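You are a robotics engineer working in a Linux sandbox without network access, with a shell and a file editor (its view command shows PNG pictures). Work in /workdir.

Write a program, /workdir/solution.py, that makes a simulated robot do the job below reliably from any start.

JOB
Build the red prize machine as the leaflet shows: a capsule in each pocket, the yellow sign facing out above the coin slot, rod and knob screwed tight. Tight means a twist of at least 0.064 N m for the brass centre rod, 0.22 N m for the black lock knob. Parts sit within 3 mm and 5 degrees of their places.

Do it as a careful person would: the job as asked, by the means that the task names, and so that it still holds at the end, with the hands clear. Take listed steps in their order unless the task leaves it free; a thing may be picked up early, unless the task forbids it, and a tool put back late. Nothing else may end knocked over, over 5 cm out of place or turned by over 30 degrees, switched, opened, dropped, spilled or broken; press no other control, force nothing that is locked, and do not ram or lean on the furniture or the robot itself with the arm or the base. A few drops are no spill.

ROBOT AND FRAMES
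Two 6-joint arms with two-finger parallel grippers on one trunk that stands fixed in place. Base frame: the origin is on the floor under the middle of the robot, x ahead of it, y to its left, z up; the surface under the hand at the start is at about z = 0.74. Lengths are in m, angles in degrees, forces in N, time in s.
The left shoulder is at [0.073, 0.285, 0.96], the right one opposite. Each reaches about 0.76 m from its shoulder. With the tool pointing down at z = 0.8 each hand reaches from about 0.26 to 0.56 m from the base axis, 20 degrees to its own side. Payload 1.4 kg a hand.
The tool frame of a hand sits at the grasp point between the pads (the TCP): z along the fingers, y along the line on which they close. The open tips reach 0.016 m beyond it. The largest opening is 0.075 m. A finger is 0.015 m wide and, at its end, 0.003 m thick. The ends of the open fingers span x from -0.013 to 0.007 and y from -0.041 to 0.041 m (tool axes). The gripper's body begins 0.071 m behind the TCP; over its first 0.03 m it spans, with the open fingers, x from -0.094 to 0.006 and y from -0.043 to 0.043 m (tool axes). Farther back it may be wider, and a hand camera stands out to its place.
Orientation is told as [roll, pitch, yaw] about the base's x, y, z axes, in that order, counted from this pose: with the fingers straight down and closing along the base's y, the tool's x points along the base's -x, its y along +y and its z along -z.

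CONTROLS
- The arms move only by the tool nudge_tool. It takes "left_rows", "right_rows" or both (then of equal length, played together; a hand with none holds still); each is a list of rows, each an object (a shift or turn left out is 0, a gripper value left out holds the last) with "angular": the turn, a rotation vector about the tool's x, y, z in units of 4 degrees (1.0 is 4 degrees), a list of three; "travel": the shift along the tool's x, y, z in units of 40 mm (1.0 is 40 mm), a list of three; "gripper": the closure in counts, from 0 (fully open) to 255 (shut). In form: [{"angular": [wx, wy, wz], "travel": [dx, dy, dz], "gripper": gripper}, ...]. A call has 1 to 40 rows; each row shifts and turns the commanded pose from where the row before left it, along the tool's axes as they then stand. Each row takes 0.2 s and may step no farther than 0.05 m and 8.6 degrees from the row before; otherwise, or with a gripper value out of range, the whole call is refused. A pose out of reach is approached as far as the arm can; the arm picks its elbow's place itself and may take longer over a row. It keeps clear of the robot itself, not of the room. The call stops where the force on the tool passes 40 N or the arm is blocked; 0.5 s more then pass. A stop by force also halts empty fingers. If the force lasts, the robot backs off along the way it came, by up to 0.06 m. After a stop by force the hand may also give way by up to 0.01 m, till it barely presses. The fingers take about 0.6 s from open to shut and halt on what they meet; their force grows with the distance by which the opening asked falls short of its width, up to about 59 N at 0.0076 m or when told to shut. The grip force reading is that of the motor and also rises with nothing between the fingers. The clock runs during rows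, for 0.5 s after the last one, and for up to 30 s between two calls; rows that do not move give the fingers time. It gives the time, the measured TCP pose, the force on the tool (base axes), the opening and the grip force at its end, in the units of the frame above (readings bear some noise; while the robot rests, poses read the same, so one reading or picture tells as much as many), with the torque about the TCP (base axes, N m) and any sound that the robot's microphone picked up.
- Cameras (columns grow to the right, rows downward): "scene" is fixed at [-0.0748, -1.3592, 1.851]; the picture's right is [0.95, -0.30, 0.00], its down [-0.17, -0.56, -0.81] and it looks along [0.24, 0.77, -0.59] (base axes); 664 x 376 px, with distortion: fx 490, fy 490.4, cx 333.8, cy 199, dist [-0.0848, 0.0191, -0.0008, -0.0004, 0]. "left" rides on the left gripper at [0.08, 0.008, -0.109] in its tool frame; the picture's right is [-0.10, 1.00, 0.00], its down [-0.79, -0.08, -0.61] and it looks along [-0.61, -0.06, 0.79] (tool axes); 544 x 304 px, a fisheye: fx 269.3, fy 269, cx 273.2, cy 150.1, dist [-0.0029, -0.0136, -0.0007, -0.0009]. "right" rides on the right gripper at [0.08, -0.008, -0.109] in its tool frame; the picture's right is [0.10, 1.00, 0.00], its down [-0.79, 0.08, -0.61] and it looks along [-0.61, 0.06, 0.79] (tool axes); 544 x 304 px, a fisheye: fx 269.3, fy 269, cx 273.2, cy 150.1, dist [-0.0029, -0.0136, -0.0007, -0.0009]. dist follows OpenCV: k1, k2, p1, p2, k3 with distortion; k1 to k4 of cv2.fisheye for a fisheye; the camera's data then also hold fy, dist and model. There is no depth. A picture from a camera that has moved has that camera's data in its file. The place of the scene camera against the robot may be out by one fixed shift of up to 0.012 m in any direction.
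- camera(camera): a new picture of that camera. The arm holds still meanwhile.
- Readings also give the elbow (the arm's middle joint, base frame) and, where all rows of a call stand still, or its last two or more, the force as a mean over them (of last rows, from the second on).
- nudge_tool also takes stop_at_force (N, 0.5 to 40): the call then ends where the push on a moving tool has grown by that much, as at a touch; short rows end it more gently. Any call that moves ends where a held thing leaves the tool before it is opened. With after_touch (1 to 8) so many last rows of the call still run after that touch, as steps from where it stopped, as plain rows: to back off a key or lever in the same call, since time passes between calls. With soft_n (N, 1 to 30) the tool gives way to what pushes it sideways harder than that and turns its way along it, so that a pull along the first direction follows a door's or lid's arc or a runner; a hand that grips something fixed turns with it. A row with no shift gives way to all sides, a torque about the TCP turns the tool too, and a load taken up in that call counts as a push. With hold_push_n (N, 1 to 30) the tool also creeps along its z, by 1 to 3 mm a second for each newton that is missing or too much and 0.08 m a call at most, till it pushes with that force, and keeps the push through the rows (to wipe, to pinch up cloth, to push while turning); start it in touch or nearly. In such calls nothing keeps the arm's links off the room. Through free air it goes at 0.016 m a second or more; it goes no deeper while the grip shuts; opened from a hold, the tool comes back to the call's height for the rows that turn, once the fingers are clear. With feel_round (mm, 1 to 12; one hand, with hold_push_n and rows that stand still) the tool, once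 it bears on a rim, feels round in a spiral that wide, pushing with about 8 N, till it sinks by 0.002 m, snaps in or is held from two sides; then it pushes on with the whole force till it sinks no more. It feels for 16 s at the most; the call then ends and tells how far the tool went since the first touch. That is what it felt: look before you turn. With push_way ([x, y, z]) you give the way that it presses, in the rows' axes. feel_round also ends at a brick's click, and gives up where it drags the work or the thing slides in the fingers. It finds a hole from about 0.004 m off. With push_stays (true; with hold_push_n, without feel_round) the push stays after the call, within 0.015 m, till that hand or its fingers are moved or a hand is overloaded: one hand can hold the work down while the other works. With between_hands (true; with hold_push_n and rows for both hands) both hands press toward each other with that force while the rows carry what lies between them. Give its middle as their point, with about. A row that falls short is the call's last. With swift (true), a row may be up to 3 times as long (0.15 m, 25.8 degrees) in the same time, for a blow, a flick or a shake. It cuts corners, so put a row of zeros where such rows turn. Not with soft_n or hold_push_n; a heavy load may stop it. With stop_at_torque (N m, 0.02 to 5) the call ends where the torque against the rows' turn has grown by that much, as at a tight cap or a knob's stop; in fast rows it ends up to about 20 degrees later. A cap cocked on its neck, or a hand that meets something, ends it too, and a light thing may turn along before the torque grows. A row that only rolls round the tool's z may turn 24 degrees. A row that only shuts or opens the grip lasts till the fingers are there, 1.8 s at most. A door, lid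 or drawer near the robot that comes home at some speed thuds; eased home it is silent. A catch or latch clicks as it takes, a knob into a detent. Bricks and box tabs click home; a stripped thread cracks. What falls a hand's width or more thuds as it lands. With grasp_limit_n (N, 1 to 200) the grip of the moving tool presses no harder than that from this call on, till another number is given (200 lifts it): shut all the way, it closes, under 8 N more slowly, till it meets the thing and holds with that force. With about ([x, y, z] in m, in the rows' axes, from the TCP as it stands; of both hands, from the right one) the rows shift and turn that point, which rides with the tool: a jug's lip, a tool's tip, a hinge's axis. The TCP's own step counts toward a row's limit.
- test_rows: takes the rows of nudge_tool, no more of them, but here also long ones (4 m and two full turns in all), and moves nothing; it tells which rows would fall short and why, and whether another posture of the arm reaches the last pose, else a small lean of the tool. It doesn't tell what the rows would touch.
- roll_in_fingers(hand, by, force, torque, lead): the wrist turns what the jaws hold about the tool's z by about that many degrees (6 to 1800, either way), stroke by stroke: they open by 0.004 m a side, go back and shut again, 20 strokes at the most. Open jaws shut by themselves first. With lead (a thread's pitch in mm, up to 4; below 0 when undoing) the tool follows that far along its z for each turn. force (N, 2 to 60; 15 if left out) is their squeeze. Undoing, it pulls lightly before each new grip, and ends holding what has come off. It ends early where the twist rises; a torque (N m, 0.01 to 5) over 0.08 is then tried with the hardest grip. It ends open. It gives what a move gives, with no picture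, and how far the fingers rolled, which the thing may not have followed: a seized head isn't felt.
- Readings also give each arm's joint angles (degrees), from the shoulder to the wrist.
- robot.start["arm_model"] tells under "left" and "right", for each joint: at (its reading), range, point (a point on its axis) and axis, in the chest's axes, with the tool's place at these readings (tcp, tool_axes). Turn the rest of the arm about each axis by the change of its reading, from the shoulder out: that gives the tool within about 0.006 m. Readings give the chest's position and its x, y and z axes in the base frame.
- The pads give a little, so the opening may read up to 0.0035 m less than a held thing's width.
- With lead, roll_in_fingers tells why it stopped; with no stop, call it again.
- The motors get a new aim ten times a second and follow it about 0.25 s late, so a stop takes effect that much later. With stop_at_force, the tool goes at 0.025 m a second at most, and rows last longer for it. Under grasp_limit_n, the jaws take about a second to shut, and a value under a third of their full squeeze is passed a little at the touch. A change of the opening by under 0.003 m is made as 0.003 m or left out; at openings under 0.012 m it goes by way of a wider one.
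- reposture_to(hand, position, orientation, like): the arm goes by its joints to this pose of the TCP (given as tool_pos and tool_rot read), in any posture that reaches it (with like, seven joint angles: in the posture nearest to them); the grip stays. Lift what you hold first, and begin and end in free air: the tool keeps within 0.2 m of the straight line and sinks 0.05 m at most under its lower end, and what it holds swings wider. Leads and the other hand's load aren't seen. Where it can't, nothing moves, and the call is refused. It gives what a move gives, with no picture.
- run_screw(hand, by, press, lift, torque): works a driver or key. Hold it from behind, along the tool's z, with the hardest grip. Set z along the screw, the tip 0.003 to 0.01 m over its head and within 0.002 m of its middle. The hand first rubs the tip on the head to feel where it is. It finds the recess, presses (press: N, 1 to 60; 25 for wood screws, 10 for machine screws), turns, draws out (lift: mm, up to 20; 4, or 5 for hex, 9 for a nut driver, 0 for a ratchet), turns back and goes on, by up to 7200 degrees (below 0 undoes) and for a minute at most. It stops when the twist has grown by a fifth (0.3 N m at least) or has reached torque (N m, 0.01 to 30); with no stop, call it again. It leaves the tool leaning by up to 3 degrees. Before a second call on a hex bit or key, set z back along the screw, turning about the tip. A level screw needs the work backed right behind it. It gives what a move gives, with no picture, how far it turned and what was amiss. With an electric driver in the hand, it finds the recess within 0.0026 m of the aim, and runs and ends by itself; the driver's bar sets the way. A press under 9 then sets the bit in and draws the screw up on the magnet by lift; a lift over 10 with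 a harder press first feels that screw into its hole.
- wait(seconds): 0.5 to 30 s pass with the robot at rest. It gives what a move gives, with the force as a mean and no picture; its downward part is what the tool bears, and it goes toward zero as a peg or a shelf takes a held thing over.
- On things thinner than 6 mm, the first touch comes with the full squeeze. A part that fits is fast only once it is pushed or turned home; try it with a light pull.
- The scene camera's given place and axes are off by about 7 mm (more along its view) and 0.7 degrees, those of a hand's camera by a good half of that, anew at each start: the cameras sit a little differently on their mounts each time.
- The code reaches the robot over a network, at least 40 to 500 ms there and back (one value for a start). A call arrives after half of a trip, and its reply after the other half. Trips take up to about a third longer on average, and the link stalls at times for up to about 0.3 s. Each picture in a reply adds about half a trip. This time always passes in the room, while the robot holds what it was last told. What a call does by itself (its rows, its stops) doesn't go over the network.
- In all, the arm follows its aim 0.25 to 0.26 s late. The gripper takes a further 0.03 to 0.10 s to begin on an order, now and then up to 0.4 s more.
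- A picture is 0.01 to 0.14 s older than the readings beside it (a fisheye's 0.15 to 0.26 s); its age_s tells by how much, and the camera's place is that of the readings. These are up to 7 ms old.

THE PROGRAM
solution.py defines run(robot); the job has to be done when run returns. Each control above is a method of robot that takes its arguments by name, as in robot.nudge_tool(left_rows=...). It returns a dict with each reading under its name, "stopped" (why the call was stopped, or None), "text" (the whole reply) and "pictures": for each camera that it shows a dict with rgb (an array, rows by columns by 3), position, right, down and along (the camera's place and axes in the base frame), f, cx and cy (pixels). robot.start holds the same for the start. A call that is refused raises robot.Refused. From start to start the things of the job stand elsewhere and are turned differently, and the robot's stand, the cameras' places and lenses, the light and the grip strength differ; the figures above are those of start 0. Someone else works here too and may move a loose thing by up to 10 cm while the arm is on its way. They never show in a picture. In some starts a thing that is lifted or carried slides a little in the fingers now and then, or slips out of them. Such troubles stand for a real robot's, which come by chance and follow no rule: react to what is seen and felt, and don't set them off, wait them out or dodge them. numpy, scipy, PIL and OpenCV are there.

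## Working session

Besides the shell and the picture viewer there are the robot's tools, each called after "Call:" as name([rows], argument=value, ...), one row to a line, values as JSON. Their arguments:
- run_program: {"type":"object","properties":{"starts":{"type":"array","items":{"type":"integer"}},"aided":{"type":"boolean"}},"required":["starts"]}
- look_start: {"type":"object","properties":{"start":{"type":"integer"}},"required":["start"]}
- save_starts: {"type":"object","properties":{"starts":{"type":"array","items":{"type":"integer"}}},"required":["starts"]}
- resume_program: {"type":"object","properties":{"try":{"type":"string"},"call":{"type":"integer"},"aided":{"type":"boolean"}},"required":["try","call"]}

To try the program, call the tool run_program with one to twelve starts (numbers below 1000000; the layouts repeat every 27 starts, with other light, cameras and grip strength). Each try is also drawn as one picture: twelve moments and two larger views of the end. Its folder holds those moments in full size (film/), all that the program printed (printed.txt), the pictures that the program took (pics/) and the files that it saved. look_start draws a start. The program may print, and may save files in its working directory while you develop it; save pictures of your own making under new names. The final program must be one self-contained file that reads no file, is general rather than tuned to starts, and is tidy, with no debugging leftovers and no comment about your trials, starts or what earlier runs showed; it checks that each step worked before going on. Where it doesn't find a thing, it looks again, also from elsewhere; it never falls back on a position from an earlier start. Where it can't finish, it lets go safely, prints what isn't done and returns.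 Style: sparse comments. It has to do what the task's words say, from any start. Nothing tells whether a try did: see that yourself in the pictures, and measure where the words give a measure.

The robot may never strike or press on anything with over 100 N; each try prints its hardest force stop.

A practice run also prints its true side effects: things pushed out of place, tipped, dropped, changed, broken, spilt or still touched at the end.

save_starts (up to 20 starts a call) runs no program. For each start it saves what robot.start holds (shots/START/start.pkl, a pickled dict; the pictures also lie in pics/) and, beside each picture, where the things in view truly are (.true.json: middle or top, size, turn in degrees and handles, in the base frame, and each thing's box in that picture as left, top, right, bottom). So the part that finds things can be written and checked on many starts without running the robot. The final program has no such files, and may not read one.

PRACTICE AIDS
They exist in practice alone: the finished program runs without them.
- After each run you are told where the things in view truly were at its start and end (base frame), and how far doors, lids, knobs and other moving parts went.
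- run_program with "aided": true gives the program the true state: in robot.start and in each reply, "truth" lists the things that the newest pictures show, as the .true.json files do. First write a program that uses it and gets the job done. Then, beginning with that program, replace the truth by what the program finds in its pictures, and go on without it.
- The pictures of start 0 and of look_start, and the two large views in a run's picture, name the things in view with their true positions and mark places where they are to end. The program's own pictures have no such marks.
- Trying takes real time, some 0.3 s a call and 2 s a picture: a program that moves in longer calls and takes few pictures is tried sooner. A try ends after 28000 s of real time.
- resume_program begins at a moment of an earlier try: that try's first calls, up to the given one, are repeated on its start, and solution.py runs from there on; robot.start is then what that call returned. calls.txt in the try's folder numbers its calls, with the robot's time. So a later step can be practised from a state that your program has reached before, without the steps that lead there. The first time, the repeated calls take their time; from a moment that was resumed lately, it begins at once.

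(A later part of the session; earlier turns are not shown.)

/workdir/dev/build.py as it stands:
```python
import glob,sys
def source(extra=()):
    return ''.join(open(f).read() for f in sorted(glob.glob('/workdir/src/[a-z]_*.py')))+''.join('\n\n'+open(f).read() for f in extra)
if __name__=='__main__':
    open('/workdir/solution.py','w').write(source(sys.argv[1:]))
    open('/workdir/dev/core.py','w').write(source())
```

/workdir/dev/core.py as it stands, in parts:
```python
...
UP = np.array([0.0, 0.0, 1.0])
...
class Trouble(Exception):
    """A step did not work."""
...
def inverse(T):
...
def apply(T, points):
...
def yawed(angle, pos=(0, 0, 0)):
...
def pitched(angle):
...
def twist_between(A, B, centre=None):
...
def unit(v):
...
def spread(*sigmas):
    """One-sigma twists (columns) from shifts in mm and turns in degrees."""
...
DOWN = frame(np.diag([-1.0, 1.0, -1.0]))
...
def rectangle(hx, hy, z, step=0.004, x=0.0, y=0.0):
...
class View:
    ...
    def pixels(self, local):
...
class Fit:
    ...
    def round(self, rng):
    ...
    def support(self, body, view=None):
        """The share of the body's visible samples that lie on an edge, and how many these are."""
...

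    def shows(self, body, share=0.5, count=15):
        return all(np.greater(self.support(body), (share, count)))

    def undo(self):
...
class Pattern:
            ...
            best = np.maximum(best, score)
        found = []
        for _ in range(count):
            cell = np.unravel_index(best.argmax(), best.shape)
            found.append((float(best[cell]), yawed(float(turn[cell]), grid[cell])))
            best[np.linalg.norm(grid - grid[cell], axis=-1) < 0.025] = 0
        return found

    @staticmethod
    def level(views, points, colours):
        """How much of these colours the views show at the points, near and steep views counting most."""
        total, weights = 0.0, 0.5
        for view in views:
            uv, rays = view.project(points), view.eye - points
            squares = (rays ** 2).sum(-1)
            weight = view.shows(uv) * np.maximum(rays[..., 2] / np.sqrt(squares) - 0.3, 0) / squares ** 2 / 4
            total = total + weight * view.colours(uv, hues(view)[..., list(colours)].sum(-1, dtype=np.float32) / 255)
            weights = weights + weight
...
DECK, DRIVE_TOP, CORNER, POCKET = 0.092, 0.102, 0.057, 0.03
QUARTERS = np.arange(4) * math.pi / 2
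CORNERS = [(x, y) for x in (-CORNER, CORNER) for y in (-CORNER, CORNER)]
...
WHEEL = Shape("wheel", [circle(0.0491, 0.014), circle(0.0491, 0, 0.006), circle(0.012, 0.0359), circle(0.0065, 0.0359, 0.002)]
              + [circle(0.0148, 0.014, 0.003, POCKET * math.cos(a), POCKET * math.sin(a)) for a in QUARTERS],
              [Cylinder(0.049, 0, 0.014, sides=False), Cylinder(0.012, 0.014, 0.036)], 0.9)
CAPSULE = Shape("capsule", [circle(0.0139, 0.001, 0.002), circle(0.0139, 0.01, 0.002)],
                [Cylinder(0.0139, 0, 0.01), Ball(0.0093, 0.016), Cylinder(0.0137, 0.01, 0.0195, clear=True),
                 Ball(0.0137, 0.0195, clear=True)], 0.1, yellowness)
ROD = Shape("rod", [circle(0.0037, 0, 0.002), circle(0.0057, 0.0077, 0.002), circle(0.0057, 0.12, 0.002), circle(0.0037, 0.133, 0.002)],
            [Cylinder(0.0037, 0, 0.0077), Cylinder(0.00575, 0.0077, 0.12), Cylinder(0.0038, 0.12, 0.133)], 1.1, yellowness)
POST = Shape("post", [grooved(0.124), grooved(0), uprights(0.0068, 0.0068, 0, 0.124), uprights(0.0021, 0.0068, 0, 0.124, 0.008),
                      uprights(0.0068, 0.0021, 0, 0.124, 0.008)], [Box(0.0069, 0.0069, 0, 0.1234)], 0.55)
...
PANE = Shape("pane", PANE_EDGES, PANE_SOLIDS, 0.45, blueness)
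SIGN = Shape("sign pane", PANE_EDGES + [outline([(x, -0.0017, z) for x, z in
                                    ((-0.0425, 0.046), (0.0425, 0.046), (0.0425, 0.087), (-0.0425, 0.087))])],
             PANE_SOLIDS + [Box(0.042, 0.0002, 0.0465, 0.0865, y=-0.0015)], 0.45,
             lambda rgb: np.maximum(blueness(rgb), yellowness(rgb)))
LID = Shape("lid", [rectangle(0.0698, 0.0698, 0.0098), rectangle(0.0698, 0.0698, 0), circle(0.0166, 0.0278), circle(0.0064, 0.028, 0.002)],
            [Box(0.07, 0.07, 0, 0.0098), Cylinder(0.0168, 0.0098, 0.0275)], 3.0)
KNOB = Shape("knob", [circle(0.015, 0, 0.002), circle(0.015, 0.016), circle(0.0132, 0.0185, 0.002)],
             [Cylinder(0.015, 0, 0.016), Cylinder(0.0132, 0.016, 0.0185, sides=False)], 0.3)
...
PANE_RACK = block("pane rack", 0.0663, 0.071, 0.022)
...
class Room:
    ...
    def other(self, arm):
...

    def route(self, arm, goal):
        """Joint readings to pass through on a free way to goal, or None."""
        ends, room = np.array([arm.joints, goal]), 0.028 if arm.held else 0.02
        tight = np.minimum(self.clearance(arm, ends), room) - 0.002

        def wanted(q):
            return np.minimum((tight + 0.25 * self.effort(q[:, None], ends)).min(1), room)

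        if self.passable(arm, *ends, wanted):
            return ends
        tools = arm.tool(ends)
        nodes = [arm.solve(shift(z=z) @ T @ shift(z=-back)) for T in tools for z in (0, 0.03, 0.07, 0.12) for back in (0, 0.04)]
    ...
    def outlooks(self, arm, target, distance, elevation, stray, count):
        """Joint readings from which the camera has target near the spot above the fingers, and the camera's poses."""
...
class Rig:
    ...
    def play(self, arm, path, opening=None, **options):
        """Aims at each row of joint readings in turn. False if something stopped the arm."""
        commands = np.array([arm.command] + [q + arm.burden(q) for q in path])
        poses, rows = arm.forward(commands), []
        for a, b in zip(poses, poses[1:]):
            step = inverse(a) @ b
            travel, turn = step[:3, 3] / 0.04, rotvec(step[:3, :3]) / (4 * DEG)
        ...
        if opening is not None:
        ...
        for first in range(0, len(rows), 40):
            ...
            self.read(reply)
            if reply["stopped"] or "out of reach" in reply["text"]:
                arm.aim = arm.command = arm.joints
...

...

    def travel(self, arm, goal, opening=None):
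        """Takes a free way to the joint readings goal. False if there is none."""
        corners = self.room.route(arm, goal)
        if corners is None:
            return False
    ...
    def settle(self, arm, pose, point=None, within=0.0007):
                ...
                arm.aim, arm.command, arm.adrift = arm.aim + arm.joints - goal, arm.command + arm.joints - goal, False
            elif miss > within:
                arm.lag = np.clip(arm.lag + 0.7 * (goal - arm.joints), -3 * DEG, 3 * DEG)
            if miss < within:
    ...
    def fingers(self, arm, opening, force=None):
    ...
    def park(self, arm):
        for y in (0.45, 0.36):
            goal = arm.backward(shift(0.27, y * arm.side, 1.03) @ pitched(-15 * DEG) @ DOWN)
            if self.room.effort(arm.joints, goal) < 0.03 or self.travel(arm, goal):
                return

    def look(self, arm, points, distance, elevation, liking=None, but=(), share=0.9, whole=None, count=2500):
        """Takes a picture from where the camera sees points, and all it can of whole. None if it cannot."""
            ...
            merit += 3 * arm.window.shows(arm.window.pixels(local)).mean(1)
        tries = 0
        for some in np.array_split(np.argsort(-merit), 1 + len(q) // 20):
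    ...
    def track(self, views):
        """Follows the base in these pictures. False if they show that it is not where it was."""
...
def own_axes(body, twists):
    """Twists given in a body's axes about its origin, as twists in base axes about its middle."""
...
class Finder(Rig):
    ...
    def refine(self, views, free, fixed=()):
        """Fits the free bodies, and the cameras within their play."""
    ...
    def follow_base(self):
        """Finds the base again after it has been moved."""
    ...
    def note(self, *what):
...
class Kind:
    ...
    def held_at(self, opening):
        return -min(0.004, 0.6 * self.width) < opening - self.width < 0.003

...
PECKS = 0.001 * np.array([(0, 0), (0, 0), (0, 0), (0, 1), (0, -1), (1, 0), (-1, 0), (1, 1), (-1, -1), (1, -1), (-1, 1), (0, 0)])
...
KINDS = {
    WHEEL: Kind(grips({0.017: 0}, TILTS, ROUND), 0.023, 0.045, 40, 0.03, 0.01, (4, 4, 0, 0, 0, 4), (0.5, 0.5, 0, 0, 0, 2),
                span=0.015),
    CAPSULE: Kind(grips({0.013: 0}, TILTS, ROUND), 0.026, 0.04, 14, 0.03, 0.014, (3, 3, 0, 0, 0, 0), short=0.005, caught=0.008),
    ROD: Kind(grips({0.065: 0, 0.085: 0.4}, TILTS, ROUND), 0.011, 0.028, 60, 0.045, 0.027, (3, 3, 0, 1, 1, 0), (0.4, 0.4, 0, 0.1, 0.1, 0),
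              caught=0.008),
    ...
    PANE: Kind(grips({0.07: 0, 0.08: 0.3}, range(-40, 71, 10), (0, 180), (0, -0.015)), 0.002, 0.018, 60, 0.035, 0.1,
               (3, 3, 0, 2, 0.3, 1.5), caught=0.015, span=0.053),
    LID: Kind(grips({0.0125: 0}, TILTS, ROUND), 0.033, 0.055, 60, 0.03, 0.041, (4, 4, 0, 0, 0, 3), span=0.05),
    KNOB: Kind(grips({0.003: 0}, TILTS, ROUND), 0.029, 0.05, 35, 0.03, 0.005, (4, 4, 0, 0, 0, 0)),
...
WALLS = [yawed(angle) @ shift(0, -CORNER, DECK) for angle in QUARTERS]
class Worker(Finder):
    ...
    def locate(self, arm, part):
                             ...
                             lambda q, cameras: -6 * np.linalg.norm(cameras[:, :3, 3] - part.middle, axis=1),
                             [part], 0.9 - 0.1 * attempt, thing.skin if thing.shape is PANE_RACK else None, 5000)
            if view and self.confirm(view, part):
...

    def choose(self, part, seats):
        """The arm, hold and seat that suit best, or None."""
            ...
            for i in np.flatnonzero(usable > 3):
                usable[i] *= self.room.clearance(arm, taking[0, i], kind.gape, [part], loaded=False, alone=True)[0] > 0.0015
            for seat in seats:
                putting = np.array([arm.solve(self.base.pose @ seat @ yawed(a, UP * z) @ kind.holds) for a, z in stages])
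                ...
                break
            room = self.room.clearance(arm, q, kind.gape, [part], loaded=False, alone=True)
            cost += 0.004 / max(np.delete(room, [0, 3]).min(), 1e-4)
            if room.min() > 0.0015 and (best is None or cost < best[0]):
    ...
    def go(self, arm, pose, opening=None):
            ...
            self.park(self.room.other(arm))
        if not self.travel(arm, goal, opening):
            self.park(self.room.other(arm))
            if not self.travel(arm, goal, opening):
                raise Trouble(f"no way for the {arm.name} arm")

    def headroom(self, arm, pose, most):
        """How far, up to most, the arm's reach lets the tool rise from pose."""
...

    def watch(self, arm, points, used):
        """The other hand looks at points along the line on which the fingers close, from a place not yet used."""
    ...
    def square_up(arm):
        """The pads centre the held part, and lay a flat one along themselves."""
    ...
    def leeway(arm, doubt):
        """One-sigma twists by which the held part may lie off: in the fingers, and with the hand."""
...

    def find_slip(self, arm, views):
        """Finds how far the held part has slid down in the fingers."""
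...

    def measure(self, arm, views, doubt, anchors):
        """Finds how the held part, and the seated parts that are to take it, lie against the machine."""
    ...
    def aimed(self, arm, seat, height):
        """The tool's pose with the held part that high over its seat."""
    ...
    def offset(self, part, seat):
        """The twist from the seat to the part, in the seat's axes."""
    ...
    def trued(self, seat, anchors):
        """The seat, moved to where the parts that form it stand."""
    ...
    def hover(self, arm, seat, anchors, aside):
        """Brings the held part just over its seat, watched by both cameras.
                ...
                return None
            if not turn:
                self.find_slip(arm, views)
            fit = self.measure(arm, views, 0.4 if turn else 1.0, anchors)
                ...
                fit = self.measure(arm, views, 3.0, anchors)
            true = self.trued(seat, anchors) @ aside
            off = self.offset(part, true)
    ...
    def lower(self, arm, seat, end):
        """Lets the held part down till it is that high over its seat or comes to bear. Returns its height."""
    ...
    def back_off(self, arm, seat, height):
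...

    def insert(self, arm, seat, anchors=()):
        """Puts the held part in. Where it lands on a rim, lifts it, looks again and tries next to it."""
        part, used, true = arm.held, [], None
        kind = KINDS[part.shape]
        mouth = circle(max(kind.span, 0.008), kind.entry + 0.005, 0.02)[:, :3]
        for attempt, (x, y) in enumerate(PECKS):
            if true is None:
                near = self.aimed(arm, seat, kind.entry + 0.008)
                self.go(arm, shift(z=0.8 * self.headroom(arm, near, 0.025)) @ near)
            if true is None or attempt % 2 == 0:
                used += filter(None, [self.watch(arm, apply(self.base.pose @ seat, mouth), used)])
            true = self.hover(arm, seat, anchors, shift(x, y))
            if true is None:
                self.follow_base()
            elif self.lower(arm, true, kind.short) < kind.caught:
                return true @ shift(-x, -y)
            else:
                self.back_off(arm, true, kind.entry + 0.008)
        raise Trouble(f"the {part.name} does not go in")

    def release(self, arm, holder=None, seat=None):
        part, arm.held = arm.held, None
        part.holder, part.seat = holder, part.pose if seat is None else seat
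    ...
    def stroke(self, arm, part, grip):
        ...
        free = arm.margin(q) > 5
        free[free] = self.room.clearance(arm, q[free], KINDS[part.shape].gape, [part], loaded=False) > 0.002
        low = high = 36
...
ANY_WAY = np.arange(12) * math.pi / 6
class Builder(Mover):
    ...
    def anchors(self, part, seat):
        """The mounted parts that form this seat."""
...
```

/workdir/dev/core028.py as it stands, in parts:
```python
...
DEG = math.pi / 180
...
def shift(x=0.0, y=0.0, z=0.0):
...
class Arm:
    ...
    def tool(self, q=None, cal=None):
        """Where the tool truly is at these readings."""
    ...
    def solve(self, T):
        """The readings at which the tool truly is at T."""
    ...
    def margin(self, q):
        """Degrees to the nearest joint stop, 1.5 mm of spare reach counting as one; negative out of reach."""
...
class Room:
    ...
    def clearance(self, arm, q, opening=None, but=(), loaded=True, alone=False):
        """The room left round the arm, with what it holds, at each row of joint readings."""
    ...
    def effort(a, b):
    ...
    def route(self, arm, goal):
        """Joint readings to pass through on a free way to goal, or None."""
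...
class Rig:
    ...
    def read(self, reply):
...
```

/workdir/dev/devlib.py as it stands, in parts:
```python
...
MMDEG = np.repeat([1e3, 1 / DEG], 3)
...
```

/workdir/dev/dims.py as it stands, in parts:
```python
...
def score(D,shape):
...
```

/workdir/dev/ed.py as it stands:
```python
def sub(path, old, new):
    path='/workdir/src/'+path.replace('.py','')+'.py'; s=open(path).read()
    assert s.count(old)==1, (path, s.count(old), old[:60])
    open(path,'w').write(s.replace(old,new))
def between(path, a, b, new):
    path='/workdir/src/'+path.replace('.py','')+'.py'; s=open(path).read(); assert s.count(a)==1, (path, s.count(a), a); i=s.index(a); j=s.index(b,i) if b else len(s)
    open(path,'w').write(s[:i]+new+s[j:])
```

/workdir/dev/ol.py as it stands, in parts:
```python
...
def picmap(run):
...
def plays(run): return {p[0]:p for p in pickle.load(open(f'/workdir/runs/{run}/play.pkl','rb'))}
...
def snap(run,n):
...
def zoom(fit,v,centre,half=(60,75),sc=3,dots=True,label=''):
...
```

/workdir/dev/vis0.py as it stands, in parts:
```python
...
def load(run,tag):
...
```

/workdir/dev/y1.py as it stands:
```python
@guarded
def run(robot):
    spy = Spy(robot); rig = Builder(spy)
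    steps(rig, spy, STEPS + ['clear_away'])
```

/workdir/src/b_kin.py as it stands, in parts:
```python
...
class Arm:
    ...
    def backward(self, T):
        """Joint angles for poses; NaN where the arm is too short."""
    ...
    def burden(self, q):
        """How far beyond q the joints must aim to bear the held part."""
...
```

```bash
cd /workdir && cat > /tmp/nw.py <<'E'
CORE='/workdir/dev/core028.py'
exec(open('/workdir/dev/ol.py').read())
for run,n in (('028_start0',462),('028_start26',588)):
    s=sorted(int(f[-8:-4]) for f in glob.glob(f'/workdir/runs/{run}/s0*.pkl')); k=[x for x in s if x>n][0]
    rig,arm,views=snap(run,k); P=plays(run)
    goal=arm.joints.copy()
    for m in range(n-4,n+1):
        if m in P: print(m,P[m][1],P[m][4]/DEG)
    arm.joints=[P[m][4] for m in range(n+1) if m in P and P[m][1]=='right'][-1]
    rig.left.joints=[P[m][4] for m in range(n+1) if m in P and P[m][1]=='left'][-1]
    arm.held.pose=arm.tool()@arm.grasp
    print('goal',goal/DEG,'clear',rig.room.clearance(arm,[arm.joints,goal])*1e3, 'post foot',arm.held.pos*1e3)
    print([rig.room.route(arm,goal) is not None for _ in range(6)])
    for z in (0,.01,.02,.03,.05,.07,.1,.12):
        q=arm.solve(shift(z=z)@arm.tool()); print(z,'margin %.1f clear %.1f effort %.0f'%(arm.margin(q),rig.room.clearance(arm,q)[0]*1e3,rig.room.effort(q,arm.joints)*1e3))
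E
python3 /tmp/nw.py
```

```text
458 right [ 11.8    9.   130.99  39.26  72.88 -73.31]
459 right [ 11.71   9.52 131.65  38.37  72.99 -73.18]
460 right [ 11.87   9.34 131.6   38.31  72.79 -73.44]
461 right [ 11.82   9.34 131.59  38.3   72.79 -73.39]
462 right [ 11.97   2.17 123.4   53.62  73.01 -73.32]
goal [ 55.14  17.9   92.01  55.05  80.53 -29.6 ] clear [16.64 28.04] post foot [ 324.18 -229.11  807.89]
[False, True, True, True, True, False]
0 margin 34.4 clear 16.6 effort 0
0.01 margin 32.0 clear 21.6 effort 15
0.02 margin 29.6 clear 21.7 effort 29
0.03 margin 27.2 clear 21.7 effort 44
0.05 margin 22.6 clear 21.8 effort 73
0.07 margin 17.9 clear 23.8 effort 104
0.1 margin 11.1 clear 45.1 effort 151
0.12 margin 6.5 clear 60.0 effort 185
585 right [ -0.39  29.45 101.41  46.19  81.88 -75.22]
586 right [ -0.25  30.26 101.69  45.42  82.   -75.13]
587 right [ -0.27  30.11 101.81  45.26  81.95 -75.22]
588 right [ -0.42  25.61  93.8   58.27  81.92 -75.34]
goal [ 43.73  28.48  77.    64.92  86.12 -31.19] clear [18.15 25.07] post foot [ 434.3  -320.08  807.3 ]
[True, True, True, False, False, False]
0 margin 29.7 clear 18.2 effort 0
0.01 margin 27.6 clear 21.0 effort 13
0.02 margin 25.5 clear 21.0 effort 26
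0.03 margin 23.4 clear 21.0 effort 40
0.05 margin 19.0 clear 21.1 effort 68
0.07 margin 14.6 clear 22.9 effort 99
0.1 margin 7.6 clear 44.2 effort 151
0.12 margin 2.6 clear 60.0 effort 191
```

```bash
cd /workdir && cp -r src dev/src_030 && cat > /tmp/e1.py <<'E'
exec(open('/workdir/dev/ed.py').read())
# route: less room where need be
sub('e_room','''    def route(self, arm, goal):
        """Joint readings to pass through on a free way to goal, or None."""
        ends, room = np.array([arm.joints, goal]), 0.028 if arm.held else 0.02
''','''    def route(self, arm, goal, room):
        """Joint readings to pass through on a way to goal that leaves this much room, or None."""
        ends = np.array([arm.joints, goal])
''')
sub('f_rig','''    def travel(self, arm, goal, opening=None):
        """Takes a free way to the joint readings goal. False if there is none."""
        corners = self.room.route(arm, goal)
''','''    def travel(self, arm, goal, opening=None, room=0.02):
        """Takes a free way to the joint readings goal. False if there is none."""
        corners = self.room.route(arm, goal, room + 0.007 * bool(arm.held))
''')
sub('h_work','''        if not self.travel(arm, goal, opening):
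            self.park(self.room.other(arm))
            if not self.travel(arm, goal, opening):
                raise Trouble(f"no way for the {arm.name} arm")
''','''        for room in (0.02, 0.02, 0.012, 0.008):
            if self.travel(arm, goal, opening, room):
                return
            self.park(self.room.other(arm))
        raise Trouble(f"no way for the {arm.name} arm")
''')
sub('f_rig','''        for y in (0.45, 0.36):
            goal = arm.backward(shift(0.27, y * arm.side, 1.03) @ pitched(-15 * DEG) @ DOWN)
            if self.room.effort(arm.joints, goal) < 0.03 or self.travel(arm, goal):
''','''        for room, y in itertools.product((0.02, 0.01), (0.45, 0.36)):
            goal = arm.backward(shift(0.27, y * arm.side, 1.03) @ pitched(-15 * DEG) @ DOWN)
            if self.room.effort(arm.joints, goal) < 0.03 or self.travel(arm, goal, room=room):
''')
sub('f_rig','''        commands = np.array([arm.command] + [q + arm.burden(q) for q in path])
''','''        if np.isnan(path).any():
            raise Trouble(f"the {arm.name} arm does not reach")
        commands = np.array([arm.command] + [q + arm.burden(q) for q in path])
''')
sub('f_rig','''            if reply["stopped"] or "out of reach" in reply["text"]:''','''            if reply["stopped"] or "out of reach" in reply["text"] or "leant on" in reply["text"]:''')
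sub('f_rig','''            elif miss > within:
''','''            elif through and miss > within:
''')
# openings
sub('h_work','''< opening - self.width < 0.003''','''< opening - self.width < 0.0016''')
sub('h_work','''0.023, 0.045, 40''','''0.0228, 0.045, 40''')
sub('h_work','''0.026, 0.04, 14, 0.03, 0.014, (3, 3, 0, 0, 0, 0), short=0.005, caught=0.008)''','''0.026, 0.04, 14, 0.03, 0.014, (3, 3, 0, 0, 0, 0), short=0.005, caught=0.007)''')
sub('h_work','''0.033, 0.055, 60''','''0.0347, 0.055, 60''')
sub('h_work','''caught=0.015, span=0.053''','''caught=0.009, span=0.053''')
sub('h_work','''    def choose(self, part, seats):''','''    def handroom(self, arm, q, part):
        """The room round the hand at the part, with nothing else between the fingers."""
        kind = KINDS[part.shape]
        return np.min([self.room.clearance(arm, q, opening, [part], loaded=False, alone=True)
                       for opening in (kind.gape, kind.width / 2)], axis=0)

    def choose(self, part, seats):''')
sub('h_work','''                usable[i] *= self.room.clearance(arm, taking[0, i], kind.gape, [part], loaded=False, alone=True)[0] > 0.0015
''','''                usable[i] *= self.handroom(arm, taking[0, i], part)[0] > 0.0015
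''')
sub('h_work','''            room = self.room.clearance(arm, q, kind.gape, [part], loaded=False, alone=True)
''','''            room = self.handroom(arm, q, part)
''')
sub('h_work','''        free[free] = self.room.clearance(arm, q[free], KINDS[part.shape].gape, [part], loaded=False) > 0.002''','''        free[free] = self.handroom(arm, q[free], part) > 0.002''')
E
python3 /tmp/e1.py; cat dev/lay.py | head -40; (time python3 dev/g4.py) > /tmp/g4.txt 2>&1 &
```

```text
import sys; sys.path.insert(0,'/workdir/dev')
exec(open('/workdir/dev/core.py').read()); exec(open('/workdir/dev/devlib.py').read())
KN={12:(461,-519),21:(507,-406),5:(330,-221),2:(572,-380),8:(369,8),10:(509,-159),11:(501,-372),13:(330,-273),15:(489,-282),17:(428,-230),22:(424,-480),26:(345,-236),0:(531,-381)}
class Fake(Mover):
    def __init__(s,n):
        s.left,s.right=s.arms=[Arm(k) for k in HANDS]; s.room=Room(s.arms)
        truth=T0truth(n); s.base=Body(BASE,tpose([t for t in truth if 'base' in t['name']][0]))
        populate(s,None,truth); s.room.bodies.append(s.base); P=s.P
        if n in KN: P['knob'][0].pose=shift(*np.array(KN[n])/1e3,TABLE)
        else: s.room.bodies.remove(P['knob'][0])
        for h,L in (('prack',P['post']+P['rod']),('grack',P['sign']+P['plain']),('tray',P['capsule'])):
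            for b in L: T=b.pose; b.holder=P[h][0]; b.pose=T
        s.room.stake_out()
        for a in s.arms:
            a.joints=a.backward(shift(0.27, 0.45 * a.side, 1.03) @ pitched(-15 * DEG) @ DOWN); a.mount=np.eye(4)
def draw(r,n,extra=()):
    S=330; im=np.full((250,350,3),255,np.uint8)
    px=lambda p:(int(175-p[1]*S),int(280-p[0]*S))
    for x in (0.2,0.4,0.6,0.8): cv2.line(im,px((x,1)),px((x,-1)),(225,225,225))
    for y in (-0.3,0.3): cv2.circle(im,px((0.06,y)),int(0.45*S),(200,230,200)); cv2.circle(im,px((0.06,y)),int(0.7*S),(200,200,240))
    for b in r.room.bodies+list(extra):
        col={'base':(0,0,220),'new':(0,160,0),'wheel':(120,120,120),'lid':(120,0,200),'sign pane':(0,200,255)}.get(b.name,(60,90,120))
        h=cv2.convexHull(np.array([px(p) for p in apply(b.pose,b.shape.skin)])); cv2.polylines(im,[h],True,col,1)
        if b.shape is BASE: cv2.line(im,px(b.pos),px(apply(b.pose,(0,-.09,0))),col,2)
    cv2.putText(im,str(n),(3,15),0,.5,(0,0,0),1); cv2.rectangle(im,(0,0),(349,249),(0,0,0))
    return im
if __name__=='__main__':
    ims=[draw(Fake(n),n) for n in range(27)]+[np.full((250,350,3),255,np.uint8)]*3
    cv2.imwrite('/tmp/lay.png',np.vstack([np.hstack(ims[i:i+5]) for i in range(0,30,5)]))
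```

```bash
cd /workdir && pkill -f g4.py; python3 dev/build.py dev/devlib.py dev/y1.py && (time python3 dev/g4.py) 2>&1 | tail -32
```

```text
0 base 34mm -70 r 0.43 0.38 [r 10 8/8] 10 10 20 20 r20 10 20 10 10 | [10 6/6] (36mm -24) 20 30 30 s20
1 base 0mm 120 r 0.52 0.38 [r 10 13/13] 20 20 20 10 r20 20 10 10 10 | [20 6/6] (27mm -25) 30 30 30 s30
2 base 62mm 20 r 0.54 0.41 [r 10 5/5] 30 30 30 30 r20 10 10 30 10 | [50 11/11] (103mm 50) 30 30 30 [30 10/10] (37mm 20) s30
3 base 0mm 0 r 0.53 0.41 [r 10 1/1] 30 30 30 30 r20 10 20 10 10 | [30 6/6] (35mm -25) 40 40 30 s30
4 base 0mm 0 r 0.42 0.40 [r 10 1/1] 10 10 10 10 r20 20 10 10 10 | [10 6/6] (38mm -24) 20 20 30 s40
5 base 197mm 10 r 0.51 0.40 [r 30 14/14] wheel 20 20 20 20 r20 10 20 20 10 | [50 tw10] [60 12/12] (116mm 60) 30 20 30 [30 9/9] (36mm 23) s30
6 base 60mm -10 r 0.47 0.39 [r 10 5/5] 20 20 20 10 r20 30 30 30 10 | [40 6/6] (35mm -24) 50 40 30 s30
7 base 67mm -10 r 0.44 0.44 [l 10 5/5] 10 10 10 10 r20 30 20 20 10 | 30 30 40 s40
8 base 208mm 0 r 0.48 0.45 [l 40 14/14] knob 20 20 20 20 r20 20 20 40 20 | [60 tw10] [70 13/13] (170mm 57) 30 30 40 [40 11/11] (38mm 22) s40
9 base 67mm 120 r 0.45 0.39 [r 10 13/13] 10 10 10 10 r20 20 10 10 10 | 20 20 30 s30
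10 base 247mm 80 r 0.47 0.39 [r 50 6/25] knob 20 20 20 20 r20 10 20 10 10 | [40 6/6] (28mm -24) 50 40 40 s30
11 base 242mm -100 r 0.50 0.40 [r 50 4/22] wheel 20 20 20 20 r20 10 10 20 10 | [20 tw10] [50 13/13] (126mm -57) 20 20 30 [10 16/16] (39mm 17) s30
12 base 196mm -10 r 0.60 0.47 [r 50 14/14] wheel 40 40 40 30 r20 20 20 40 20 | [70 tw20] [60 tw10] [60 2/12] [50 12/12] (152mm 78) 30 30 40 [50 11/12] [50 2/2] (35mm 25) s60
13 base 150mm 0 r 0.52 0.40 [r 30 11/11] 20 20 20 20 r20 10 10 20 10 | [50 tw10] [60 11/11] (112mm 58) 30 30 20 [40 8/8] (39mm 25) s40
14 base 54mm 80 r 0.49 0.38 [r 10 9/9] 20 20 20 10 r20 10 10 10 20 | 20 30 30 s20
15 base 109mm 10 r 0.41 0.46 [l 20 8/8] 10 10 10 10 r20 40 20 20 10 | [60 3/12] [30 12/12] (112mm 59) 30 30 50 [10 16/16] (34mm -14) s50
16 base 154mm 160 r 0.46 0.41 [r 10 18/18] 20 10 10 10 r20 10 10 20 10 | [10 6/6] (37mm 26) 20 20 40 s30
17 base 47mm -90 r 0.59 0.39 [r 10 12/12] knob 30 30 20 20 r20 10 0 30 10 | [40 tw10] [20 tw10] [40 10/12] (102mm -54) 30 20 30 [10 14/16] [0 4/4] (36mm 23) s40
18 base 67mm 100 r 0.51 0.42 [r 20 12/12] 20 20 20 20 r20 20 20 10 10 | [30 6/6] (31mm -27) 40 30 40 s30
19 base 90mm 80 r 0.46 0.40 [r 10 9/9] 10 10 10 10 r20 20 10 10 10 | 20 20 30 s30
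20 base 21mm -20 r 0.45 0.37 [r 10 3/3] 20 20 20 20 r20 10 20 0 10 | 20 30 30 s20
21 base 76mm -110 r 0.50 0.50 [l 30 13/13] 20 20 20 20 r30 20 20 30 20 | [10 5/5] (37mm 21) 30 30 50 s50
22 base 157mm 60 r 0.54 0.40 [r 30 11/11] 20 10 10 10 r20 20 10 10 10 | [30 6/6] (29mm -25) 40 30 30 s40
23 base 21mm 10 r 0.39 0.43 [l 10 2/2] 10 10 10 10 r20 20 30 10 20 | 30 30 40 s20
24 base 30mm 170 r 0.41 0.42 [l 0 16/18] 10 10 10 10 r20 20 10 20 20 | [10 6/6] (38mm 26) 30 20 40 s30
25 base 91mm 90 r 0.53 0.39 [r 20 10/10] 20 10 10 10 r20 20 10 10 10 | [10 6/6] (33mm -27) 40 30 20 s30
26 base 255mm -100 r 0.52 0.39 [r 70 19/19] wheel 20 20 20 10 r20 10 10 20 10 | [10 6/6] (35mm 24) 40 30 20 s30

real	8m41.431s
user	8m4.058s
sys	0m37.224s
```

```bash
cd /workdir && cat > /tmp/e2.py <<'E'
exec(open('/workdir/dev/ed.py').read())
between('f_rig','    def look(self','        tries = 0','''    def look(self, arm, points, distance, elevation, liking=None, but=(), share=0.9, also=(), count=2500):
        """Takes a picture from where the camera sees points, and all it can of the sets in also. None if it cannot."""
        sets = [points, *also]
        target = np.mean([some.mean(0) for some in sets], axis=0)
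        q, cameras = self.room.outlooks(arm, target, distance, elevation, 30 if also else 0, count)
        merit = -self.room.effort(q, arm.joints) + (liking(q, cameras) if liking else 0)
        for some in sets if also else ():
            local = (some[::1 + len(some) // 40] - cameras[:, None, :3, 3]) @ cameras[:, :3, :3]
            merit += 2.5 * arm.window.shows(arm.window.pixels(local)).mean(1)
''')
sub('h_work','thing.skin if thing.shape is PANE_RACK else None, 5000)','[thing.skin] * (thing.shape is PANE_RACK), 5000)')
between('h_work','    def watch(self','    @staticmethod\n    def square_up','''    def watch(self, arm, seat, used):
        """The other hand looks at the held part over its seat, along the line on which the fingers close,
        from a place not yet used."""
        watcher, across, skin = self.room.other(arm), arm.tool()[:3, 1], arm.held.shape.skin
        foot = apply(self.base.pose @ seat, skin[skin[:, 2] < 0.001] + UP * (KINDS[arm.held.shape].entry + 0.007))
        deck = apply(self.base.pose, rectangle(0.075, 0.075, DECK, 0.03)[:, :3])

        def crosswise(q, cameras):
            eyes = cameras[:, :3, 3]
            rays = eyes - foot.mean(0)
            stale = sum(np.exp(-((eyes - view.eye) ** 2).sum(1) / 0.07 ** 2) for view in used)
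            return 3 * np.minimum(np.abs(unit(rays) @ across), 0.75) - 6 * np.linalg.norm(rays, axis=1) - stale

        if watcher.opening < 0.07:
            self.fingers(watcher, 0.075)
        for share in (0.7, 0.4):
            view = self.look(watcher, foot, (0.16, 0.36), (18, 60), crosswise, share=share, also=[arm.held.skin, deck], count=8000)
            if view:
                return used.append(view)

''')
between('h_work','    def find_slip(self','    def measure(self','''    def find_slip(self, arm, views, most):
        """Finds how far, up to most, the held part has slid down in the fingers."""
        part, scored = arm.held, []
        self.note('SNAP', (arm, views))
        self.square_up(arm)
        overlap = part.shape.height + 0.016 - inverse(arm.grasp)[2, 3]
        for slip in np.arange(0, max(0.001, min(most, 0.45 * overlap)), 0.005):
            part.pose = shift(z=-slip) @ arm.tool() @ arm.grasp
            fit = self.refine(views, {part: self.leeway(arm, 1.3)}, [self.base])
            scored.append((fit.score(part) - 4 * (slip > 0), inverse(arm.tool()) @ part.pose))
            fit.undo()
        self.note('slip ' + ' '.join('%.0f(%.0f)' % (s, 1e3 * (arm.tool() @ (arm.grasp - g))[2, 3]) for s, g in scored))
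        arm.grasp = max(scored, key=lambda entry: entry[0])[1]

''')
sub('c_vis','''    def shows(self, body, share''','''    def score(self, body):
        """How far the samples that lie on an edge outnumber half of all."""
        share, count = self.support(body)
        return count * (1 - 0.5 / max(share, 0.1))

    def shows(self, body, share''')
between('h_work','''            if not turn:
                self.find_slip''','''            true = self.trued''','''            over = self.offset(part, seat)[2] - kind.entry
            if not turn:
                self.find_slip(arm, views, over + 0.004)
            fit = self.measure(arm, views, 0.4 if turn else 1.0, anchors)
            if max(fit.support(part, view)[0] for view in views) < (0.45 if part.shape is CAPSULE else 0.6):
                fit.undo()
                arm.grasp = inverse(arm.tool()) @ part.pose
                fit = self.measure(arm, views, 2.5, anchors)
''')
between('h_work','    def insert(self','    def release(self','''    def insert(self, arm, seat, anchors=()):
        """Puts the held part in. Where it lands on a rim, lifts it, looks again and tries next to it."""
        part, used, true = arm.held, [], None
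        kind = KINDS[part.shape]
        for attempt, (x, y) in enumerate(PECKS):
            height = kind.entry + 0.008 + 0.8 * self.headroom(arm, self.aimed(arm, seat, kind.entry + 0.008), 0.025)
            if true is None:
                self.go(arm, self.aimed(arm, seat, height))
            else:
                self.back_off(arm, true, height)
            if true is None or attempt % 2 == 0:
                self.watch(arm, seat, used)
            true = self.hover(arm, seat, anchors, shift(x, y))
            if true is None:
                self.follow_base()
            elif self.lower(arm, true, kind.short) < kind.caught:
                off = twist_between(self.base.pose @ true, part.pose, part.middle)
                if np.linalg.norm(off * [1, 1, 0, 0, 0, kind.span]) < 0.004:
                    return true @ shift(-x, -y)
        raise Trouble(f"the {part.name} does not go in")

''')
E
python3 /tmp/e2.py; cat runs/028_start0/pics/*0010_*.json | head -30; ls runs/028_start0/pics | head -12; cat dev/replay.py; for r in runs/02[78]_*; do ls $r | grep -v '^[fs][0-9]' | tr '\n' ' '; break; done
```

```text
000_left.json
000_left.png
000_right.json
000_right.png
000_scene.json
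000_scene.png
004_right.json
004_right.png
007_right.json
007_right.png
009_right.json
009_right.png
exec(open('/workdir/dev/ol.py').read())
import collections
def replay(tag,names,sets=('028',),slip=False,show=9,sel=lambda x:True):
    D=collections.defaultdict(list)
    for x in sum([pickle.load(open(f'/workdir/dev/set{s}.pkl','rb')) for s in sets],[]):
        name=x['name'].replace('sign ','')
        if name not in names or not sel(x): continue
        rig,arm,views=snap(x['run'],x['n']); part=arm.held
        arm.grasp=arm.source.grasp.copy(); part.pose=arm.tool()@arm.grasp
        mid=lambda:apply(inverse(rig.base.pose)@part.pose,UP*part.shape.height/2)
        if np.linalg.norm(x['true']-mid())>0.005 and not slip: continue
        if slip: rig.find_slip(arm,views)
        fit=rig.measure(arm,views,1.0,rig.anchors(part,x['seat']))
        y=arm.tool()[:3,1]; A=np.array([np.cross(y,UP),y,UP])@rig.base.pose[:3,:3]
        e=A@(x['true']-mid())*1e3; sh=[fit.support(part,v)[0] for v in views]
        D[name].append([*e,*sh])
        if np.abs(e).max()>show: print('   ',x['run'],x['n'],name,e,np.array(sh))
    for k,v in D.items():
        v=np.array(v); print(tag,'%-8s'%k,len(v),'mean',v[:,:3].mean(0),'rms',np.sqrt((v[:,:3]**2).mean(0)),'max',abs(v[:,:3]).max(0),'share',v[:,3:].mean(0),'min of max %.2f'%v[:,3:].max(1).min())
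ALL='wheel capsule rod post pane lid'.split()
calls.txt ck_capsules.pkl ck_posts.pkl ck_prepare.pkl ck_rod.pkl ck_wheel.pkl film.png log.txt play.pkl printed.txt solution.py cat: 'runs/028_start0/pics/*0010_*.json': No such file or directory
```

```bash
cd /workdir && cat runs/028_start0/pics/004_right.json; ls runs | tr '\n' ' '; ls runs/027_start0/pics | wc -l; cat dev/mkset.py; tail -32 runs/028_start21/printed.txt | cut -c1-160
```

```text
{"position": [0.2092, -0.1651, 1.1689], "right": [0.4379, 0.6449, 0.6264], "down": [0.5518, -0.7429, 0.3791], "along": [0.7098, 0.1797, -0.6812], "f": 269.3, "cx": 273.2, "cy": 150.1, "fy": 269.0, "dist": [-0.0029, -0.0136, -0.0007, -0.0009], "model": "fisheye", "age_s": 0.195}003_start0 004_start0 005_start0 006_start0 006_start14 006_start7 007_start0 008_start0 009_start0 010_start0 011_start0 012_start0 013_start0 014_start0 015_start0 016_start0 017_start0 018_start0 019_start0 020_start0 021_start0 022_start0 023_start0 024_start12 024_start21 024_start5 025_start29 025_start35 025_start37 025_start38 025_start40 025_start42 025_start44 025_start49 025_start53 026_start0 026_start5 027_start0 027_start1 027_start10 027_start11 027_start2 027_start3 027_start4 027_start5 027_start6 027_start7 027_start8 027_start9 028_start0 028_start10 028_start11 028_start12 028_start13 028_start15 028_start17 028_start21 028_start26 028_start5 028_start7 028_start8 029_start0 030_start0 030_start12 0
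import sys
CORE=f'/workdir/dev/core{sys.argv[1]}.py'
exec(open('/workdir/dev/ol.py').read())
out=[]
for d in sorted(glob.glob(f'/workdir/runs/{sys.argv[1]}*')):
    run=d.split('/')[-1]; pm=picmap(run); L=[l.split() for l in open(d+'/log.txt') if l.startswith('#')]
    first=False
    for i,w in enumerate(L):
        if w[1]=='fetch': first=True
        if w[1]=='slip' and L[i+1][1]=='hover':
            h=L[i+1]; n=int(w[0][1:]); second=L[i-1][1]=='slip'; later=L[i-1][1]=='hover'
            if 'err' in h:
                rig,(arm,views)=undump(d+f'/s{n:04d}.pkl')
                for v in views: revive(v,pm)
                part=arm.held
                # the seat: nearest one
                rel=inverse(rig.base.pose)@part.pose
                seat=min([wl@yawed(a) for wl in WALLS for a in (0,math.pi)],key=lambda s:np.linalg.norm((s-rel)[:2,3])+0.01*np.linalg.norm((s-rel)[:2,:2])) if part.shape in (PANE,SIGN) else None
                anchors=rig.anchors(part,seat)
                rig.find_slip(arm,views); fit=rig.measure(arm,views,3.0 if second or later else 1.0,anchors)
                sup=' '.join('%.2f/%d' % fit.support(part, v) for v in views)
                e=h.index('err'); err=np.array([float(x) for x in h[e+1:e+4]])/1e3
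                if sup in ' '.join(h):
                    out.append(dict(run=run,n=n,first=first,fallback=second or later,name=part.name,seat=seat,true=apply(inverse(rig.base.pose),part.middle)+err,err=err,tilt=float(h[-1]),base=[fit.support(rig.base,v) for v in views],part=[fit.support(part,v) for v in views]))
                else: print('mismatch',run,n,sup,h[2:6])
            first=False
pickle.dump(out,open(f'/workdir/dev/set{sys.argv[1]}.pkl','wb')); print(len(out))
[ck clear_away call 1134 t=2896 cpu=89]ls: cannot access 'runs/027_start0/pics': No such file or directory
```

```bash
cd /workdir && cat > /tmp/e3.py <<'E'
exec(open('/workdir/dev/ed.py').read())
sub('h_work','''            if true is None:
                self.go(arm, self.aimed(arm, seat, height))
            else:
                self.back_off(arm, true, height)
''','''            if true is None:
                self.go(arm, self.aimed(arm, seat, height))
''')
sub('h_work','''            elif self.lower(arm, true, kind.short) < kind.caught:
                off = twist_between(self.base.pose @ true, part.pose, part.middle)
                if np.linalg.norm(off * [1, 1, 0, 0, 0, kind.span]) < 0.004:
                    return true @ shift(-x, -y)
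''','''                continue
            down = self.lower(arm, true, kind.short) < kind.caught
            off = twist_between(self.base.pose @ true, part.pose, part.middle)
            if down and np.linalg.norm(off * [1, 1, 0, 0, 0, kind.span]) < 0.004:
                return true @ shift(-x, -y)
            self.back_off(arm, true, height)
''')
E
python3 /tmp/e3.py; cat > dev/insp.py <<'E'
exec(open('/workdir/dev/ol.py').read())
class Cam:
    def __init__(s,run): s.pm=picmap(run); s.truth=None
    def camera(s,camera):
        f=s.pm[s.n]; d=json.load(open(f[:-3]+'json')); d['rgb']=cv2.imread(f)[:,:,::-1].copy(); return {'pictures':{camera:d}}
def oview(rig,run,n,P):
    if not isinstance(getattr(rig,'robot',None),Cam): rig.robot=Cam(run)
    rig.robot.n=n
    for a in rig.arms:
        p=[P[m] for m in sorted(P) if m<n and P[m][1]==a.name][-1]; a.joints=p[4]; a.opening=p[-1]
    return rig.view(rig.left if 'left' in rig.robot.pm[n].split('/')[-1] else rig.right)
def nominal(part,rel):
    S={WHEEL:[yawed(a, UP * DECK) for a in QUARTERS],CAPSULE:[yawed(a) @ yawed(b, (POCKET, 0, DECK)) for a in QUARTERS for b in ANY_WAY],ROD:[yawed(0,UP*(DECK+.002))],
       POST:[yawed(a, (x, y, DECK - 0.024)) for x, y in CORNERS for a in QUARTERS],PANE:[w@yawed(a) for w in WALLS for a in (0,math.pi)],SIGN:WALLS[:1],LID:[yawed(a, UP * (DECK + 0.094)) for a in QUARTERS],KNOB:[yawed(0,UP*(DECK+.122))]}[part.shape]
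    return min(S,key=lambda s:np.linalg.norm((s-rel)[:2,3])+0.01*np.linalg.norm((s-rel)[:2,:2]))
def cases(tag,names=None):
    for d in sorted(glob.glob(f'/workdir/runs/{tag}*')):
        run=d.split('/')[-1]; P=plays(run); last=None
        for w in [l.split() for l in open(d+'/log.txt') if l.startswith('#')]:
            if w[1]=='slip': last=int(w[0][1:])
            if w[1]=='fetch': last=None
            if w[1]=='inspect' and last and (names is None or w[2] in names):
                n=int(w[0][1:]); rig,arm,views=snap(run,last); last=None; part=arm.held
                seat=nominal(part,inverse(rig.base.pose)@part.pose); seat=rig.trued(seat,rig.anchors(part,seat))
                arm.held=None; part.holder=rig.base; part.seat=seat
                yield run,n,rig,part,[oview(rig,run,k,P) for k in (n-1,n)],w
E
cat > /tmp/i1.py <<'E'
exec(open('/workdir/dev/insp.py').read())
import collections
D=collections.defaultdict(list); ims=[]
for run,n,rig,part,views,w in cases('028'):
    seat=part.seat; rig.track(views); R=[]
    for doubt in (1,4):
        part.seat=seat
        fit=rig.refine(views,{part:own_axes(part,spread(doubt,doubt,1.5*doubt,0.5,0.5,1))},[rig.base])
        R.append((fit.score(part),rig.offset(part,seat)*MMDEG,[fit.support(part,v) for v in views],fit.support(part)[0]))
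        if doubt==4 and (float(w[-1])>4 or np.abs(R[-1][1][:3]).max()>3) and len(ims)<24: ims+=[zoom(fit,v,part.middle,(40,40),3,label=f'{run[9:]} {n} {w[-1]}') for v in views]
        fit.undo()
    b=max(R,key=lambda r:r[0]); D[part.name].append([*b[1][:3],b[3],max(s[0] for s in b[2])])
    if float(w[-1])>4 or np.abs(b[1][:3]).max()>2.2 or b[3]<.5: print(run,n,part.name,'tilt',w[-1],*['| %.0f %s %s'%(r[0],r[1][:3].round(1),' '.join('%.2f/%d'%s for s in r[2])) for r in R])
for k,v in D.items():
    v=np.array(v); print(k,len(v),'med',np.median(v,0),'p10',np.percentile(v,10,axis=0),'p90',np.percentile(v,90,axis=0))
ims+=[ims[0]*0]*(-len(ims)%6)
cv2.imwrite('/tmp/a.png',np.vstack([np.hstack(ims[i:i+6]) for i in range(0,len(ims),6)]))
E
time python3 /tmp/i1.py
```

```text
028_start11 322 capsule tilt 58 | -11 [ 0.8  0.9 -0.1] 0.23/9 0.49/16 | -11 [1.2 1.1 0.1] 0.25/10 0.49/16
028_start11 1013 pane tilt 0 | 22 [1.2 2.6 0.2] 0.89/72 0.42/46 | 27 [2.4 3.2 0.4] 0.91/73 0.45/49
028_start12 469 capsule tilt 31 | -4 [0.7 0.1 0.8] 0.37/21 0.58/30 | 2 [-2.7  4.3  3. ] 0.47/34 0.57/33
028_start12 510 capsule tilt 45 | -8 [-0.2 -1.2 -0.7] 0.41/18 0.42/20 | -10 [ 3.1 -0.7  0.6] 0.37/17 0.42/22
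028_start17 253 capsule tilt 39 | -16 [ 0.5  0.9 -0.4] 0.42/21 0.25/12 | -5 [ 2.2  0.7 -2.4] 0.43/18 0.45/18
028_start17 981 sign pane tilt 0 | 5 [-0.7 -1.5  0.7] 0.42/33 0.56/105 | 19 [-1.5 -4.5 -2.3] 0.49/36 0.62/103
028_start21 169 capsule tilt 45 | -5 [-1.1  0.5 -1.1] 0.40/19 0.49/21 | -6 [-1.3  0.6 -1.2] 0.38/18 0.48/21
028_start21 767 pane tilt 0 | -24 [-0.6 -0.3 -0.5] 0.34/35 0.44/50 | -24 [-1.2 -0.4 -0.6] 0.34/35 0.44/49
028_start26 870 pane tilt 0 | 53 [-0.4 -0.7 -1.2] 0.75/56 0.78/95 | 58 [ 2.3 -1.1 -1.6] 0.74/54 0.80/107
028_start26 972 pane tilt 1 | -54 [ 0.1 -2.3  2.8] 0.00/0 0.44/57 | 58 [ 0.4  7.4 14.6] 0.89/76 0.65/109
028_start26 1059 pane tilt 2 | -9 [-0.   0.5 -1.9] 0.00/0 0.85/51 | 35 [0.9 8.7 0.9] 0.70/56 0.73/60
028_start26 1110 pane tilt 1 | -37 [-0.8 -0.9  4.2] 0.15/12 0.43/58 | 22 [-1.6  0.2 14. ] 0.31/26 0.78/105
028_start26 1273 sign pane tilt 1 | -9 [ 0.2 -1.3  0.6] 0.42/34 0.49/88 | 11 [-0.5 -3.4 -0.6] 0.48/40 0.57/96
028_start5 904 sign pane tilt 0 | 5 [-0.1 -0.4  0.4] 0.58/47 0.49/92 | 24 [-0.3 -3.  -2.3] 0.69/51 0.56/94
028_start7 715 pane tilt 0 | 5 [-0.6 -0.6 -0.1] 0.83/67 0.36/57 | 19 [-2.9 -1.  -0.2] 0.81/65 0.47/87
028_start7 751 pane tilt 0 | -9 [-0.2 -0.2  0.6] 0.15/11 0.76/56 | -7 [ 0.  -0.6 -0.1] 0.17/13 0.77/56
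028_start8 210 capsule tilt 0 | 2 [0.1 0.4 0.7] 0.62/34 0.35/10 | 4 [2.  0.7 2.4] 0.59/37 0.45/16
028_start8 338 capsule tilt 41 | -9 [-0.2 -0.2 -1. ] 0.32/15 0.48/23 | -9 [ 0.2 -0.2 -1. ] 0.32/14 0.49/23
wheel 11 med [ 0.    0.07 -0.24  0.88  0.9 ] p10 [-0.21 -0.05 -0.46  0.84  0.85] p90 [ 0.27  0.53 -0.04  0.92  0.94]
capsule 44 med [ 0.05 -0.35  0.43  0.63  0.69] p10 [-1.3  -1.17 -0.46  0.47  0.52] p90 [1.1  0.83 1.05 0.72 0.76]
rod 10 med [-0.03  0.11 -0.47  0.77  0.79] p10 [-0.37 -0.12 -1.29  0.75  0.76] p90 [0.2  0.31 0.01 0.81 0.86]
post 36 med [ 0.01 -0.02  0.61  0.83  0.89] p10 [-0.38 -0.48  0.16  0.78  0.86] p90 [0.38 0.57 1.48 0.88 0.94]
pane 29 med [ 0.14 -0.14  0.05  0.65  0.8 ] p10 [-0.62 -0.95 -0.86  0.52  0.63] p90 [1.1  1.32 0.88 0.78 0.89]
sign pane 8 med [-0.26 -1.67 -0.37  0.59  0.68] p10 [-1.32 -3.72 -2.29  0.55  0.6 ] p90 [0.77 1.14 1.02 0.71 0.82]
lid 8 med [0.09 0.16 1.26 0.89 0.9 ] p10 [-0.33 -1.53  0.77  0.86  0.9 ] p90 [0.36 0.48 1.43 0.9  0.92]
knob 7 med [0.27 0.51 0.64 0.81 0.87] p10 [-0.09 -0.38  0.34  0.74  0.81] p90 [0.77 1.87 1.09 0.84 0.91]
real	0m44.348s
user	0m42.764s
sys	0m1.065s
```

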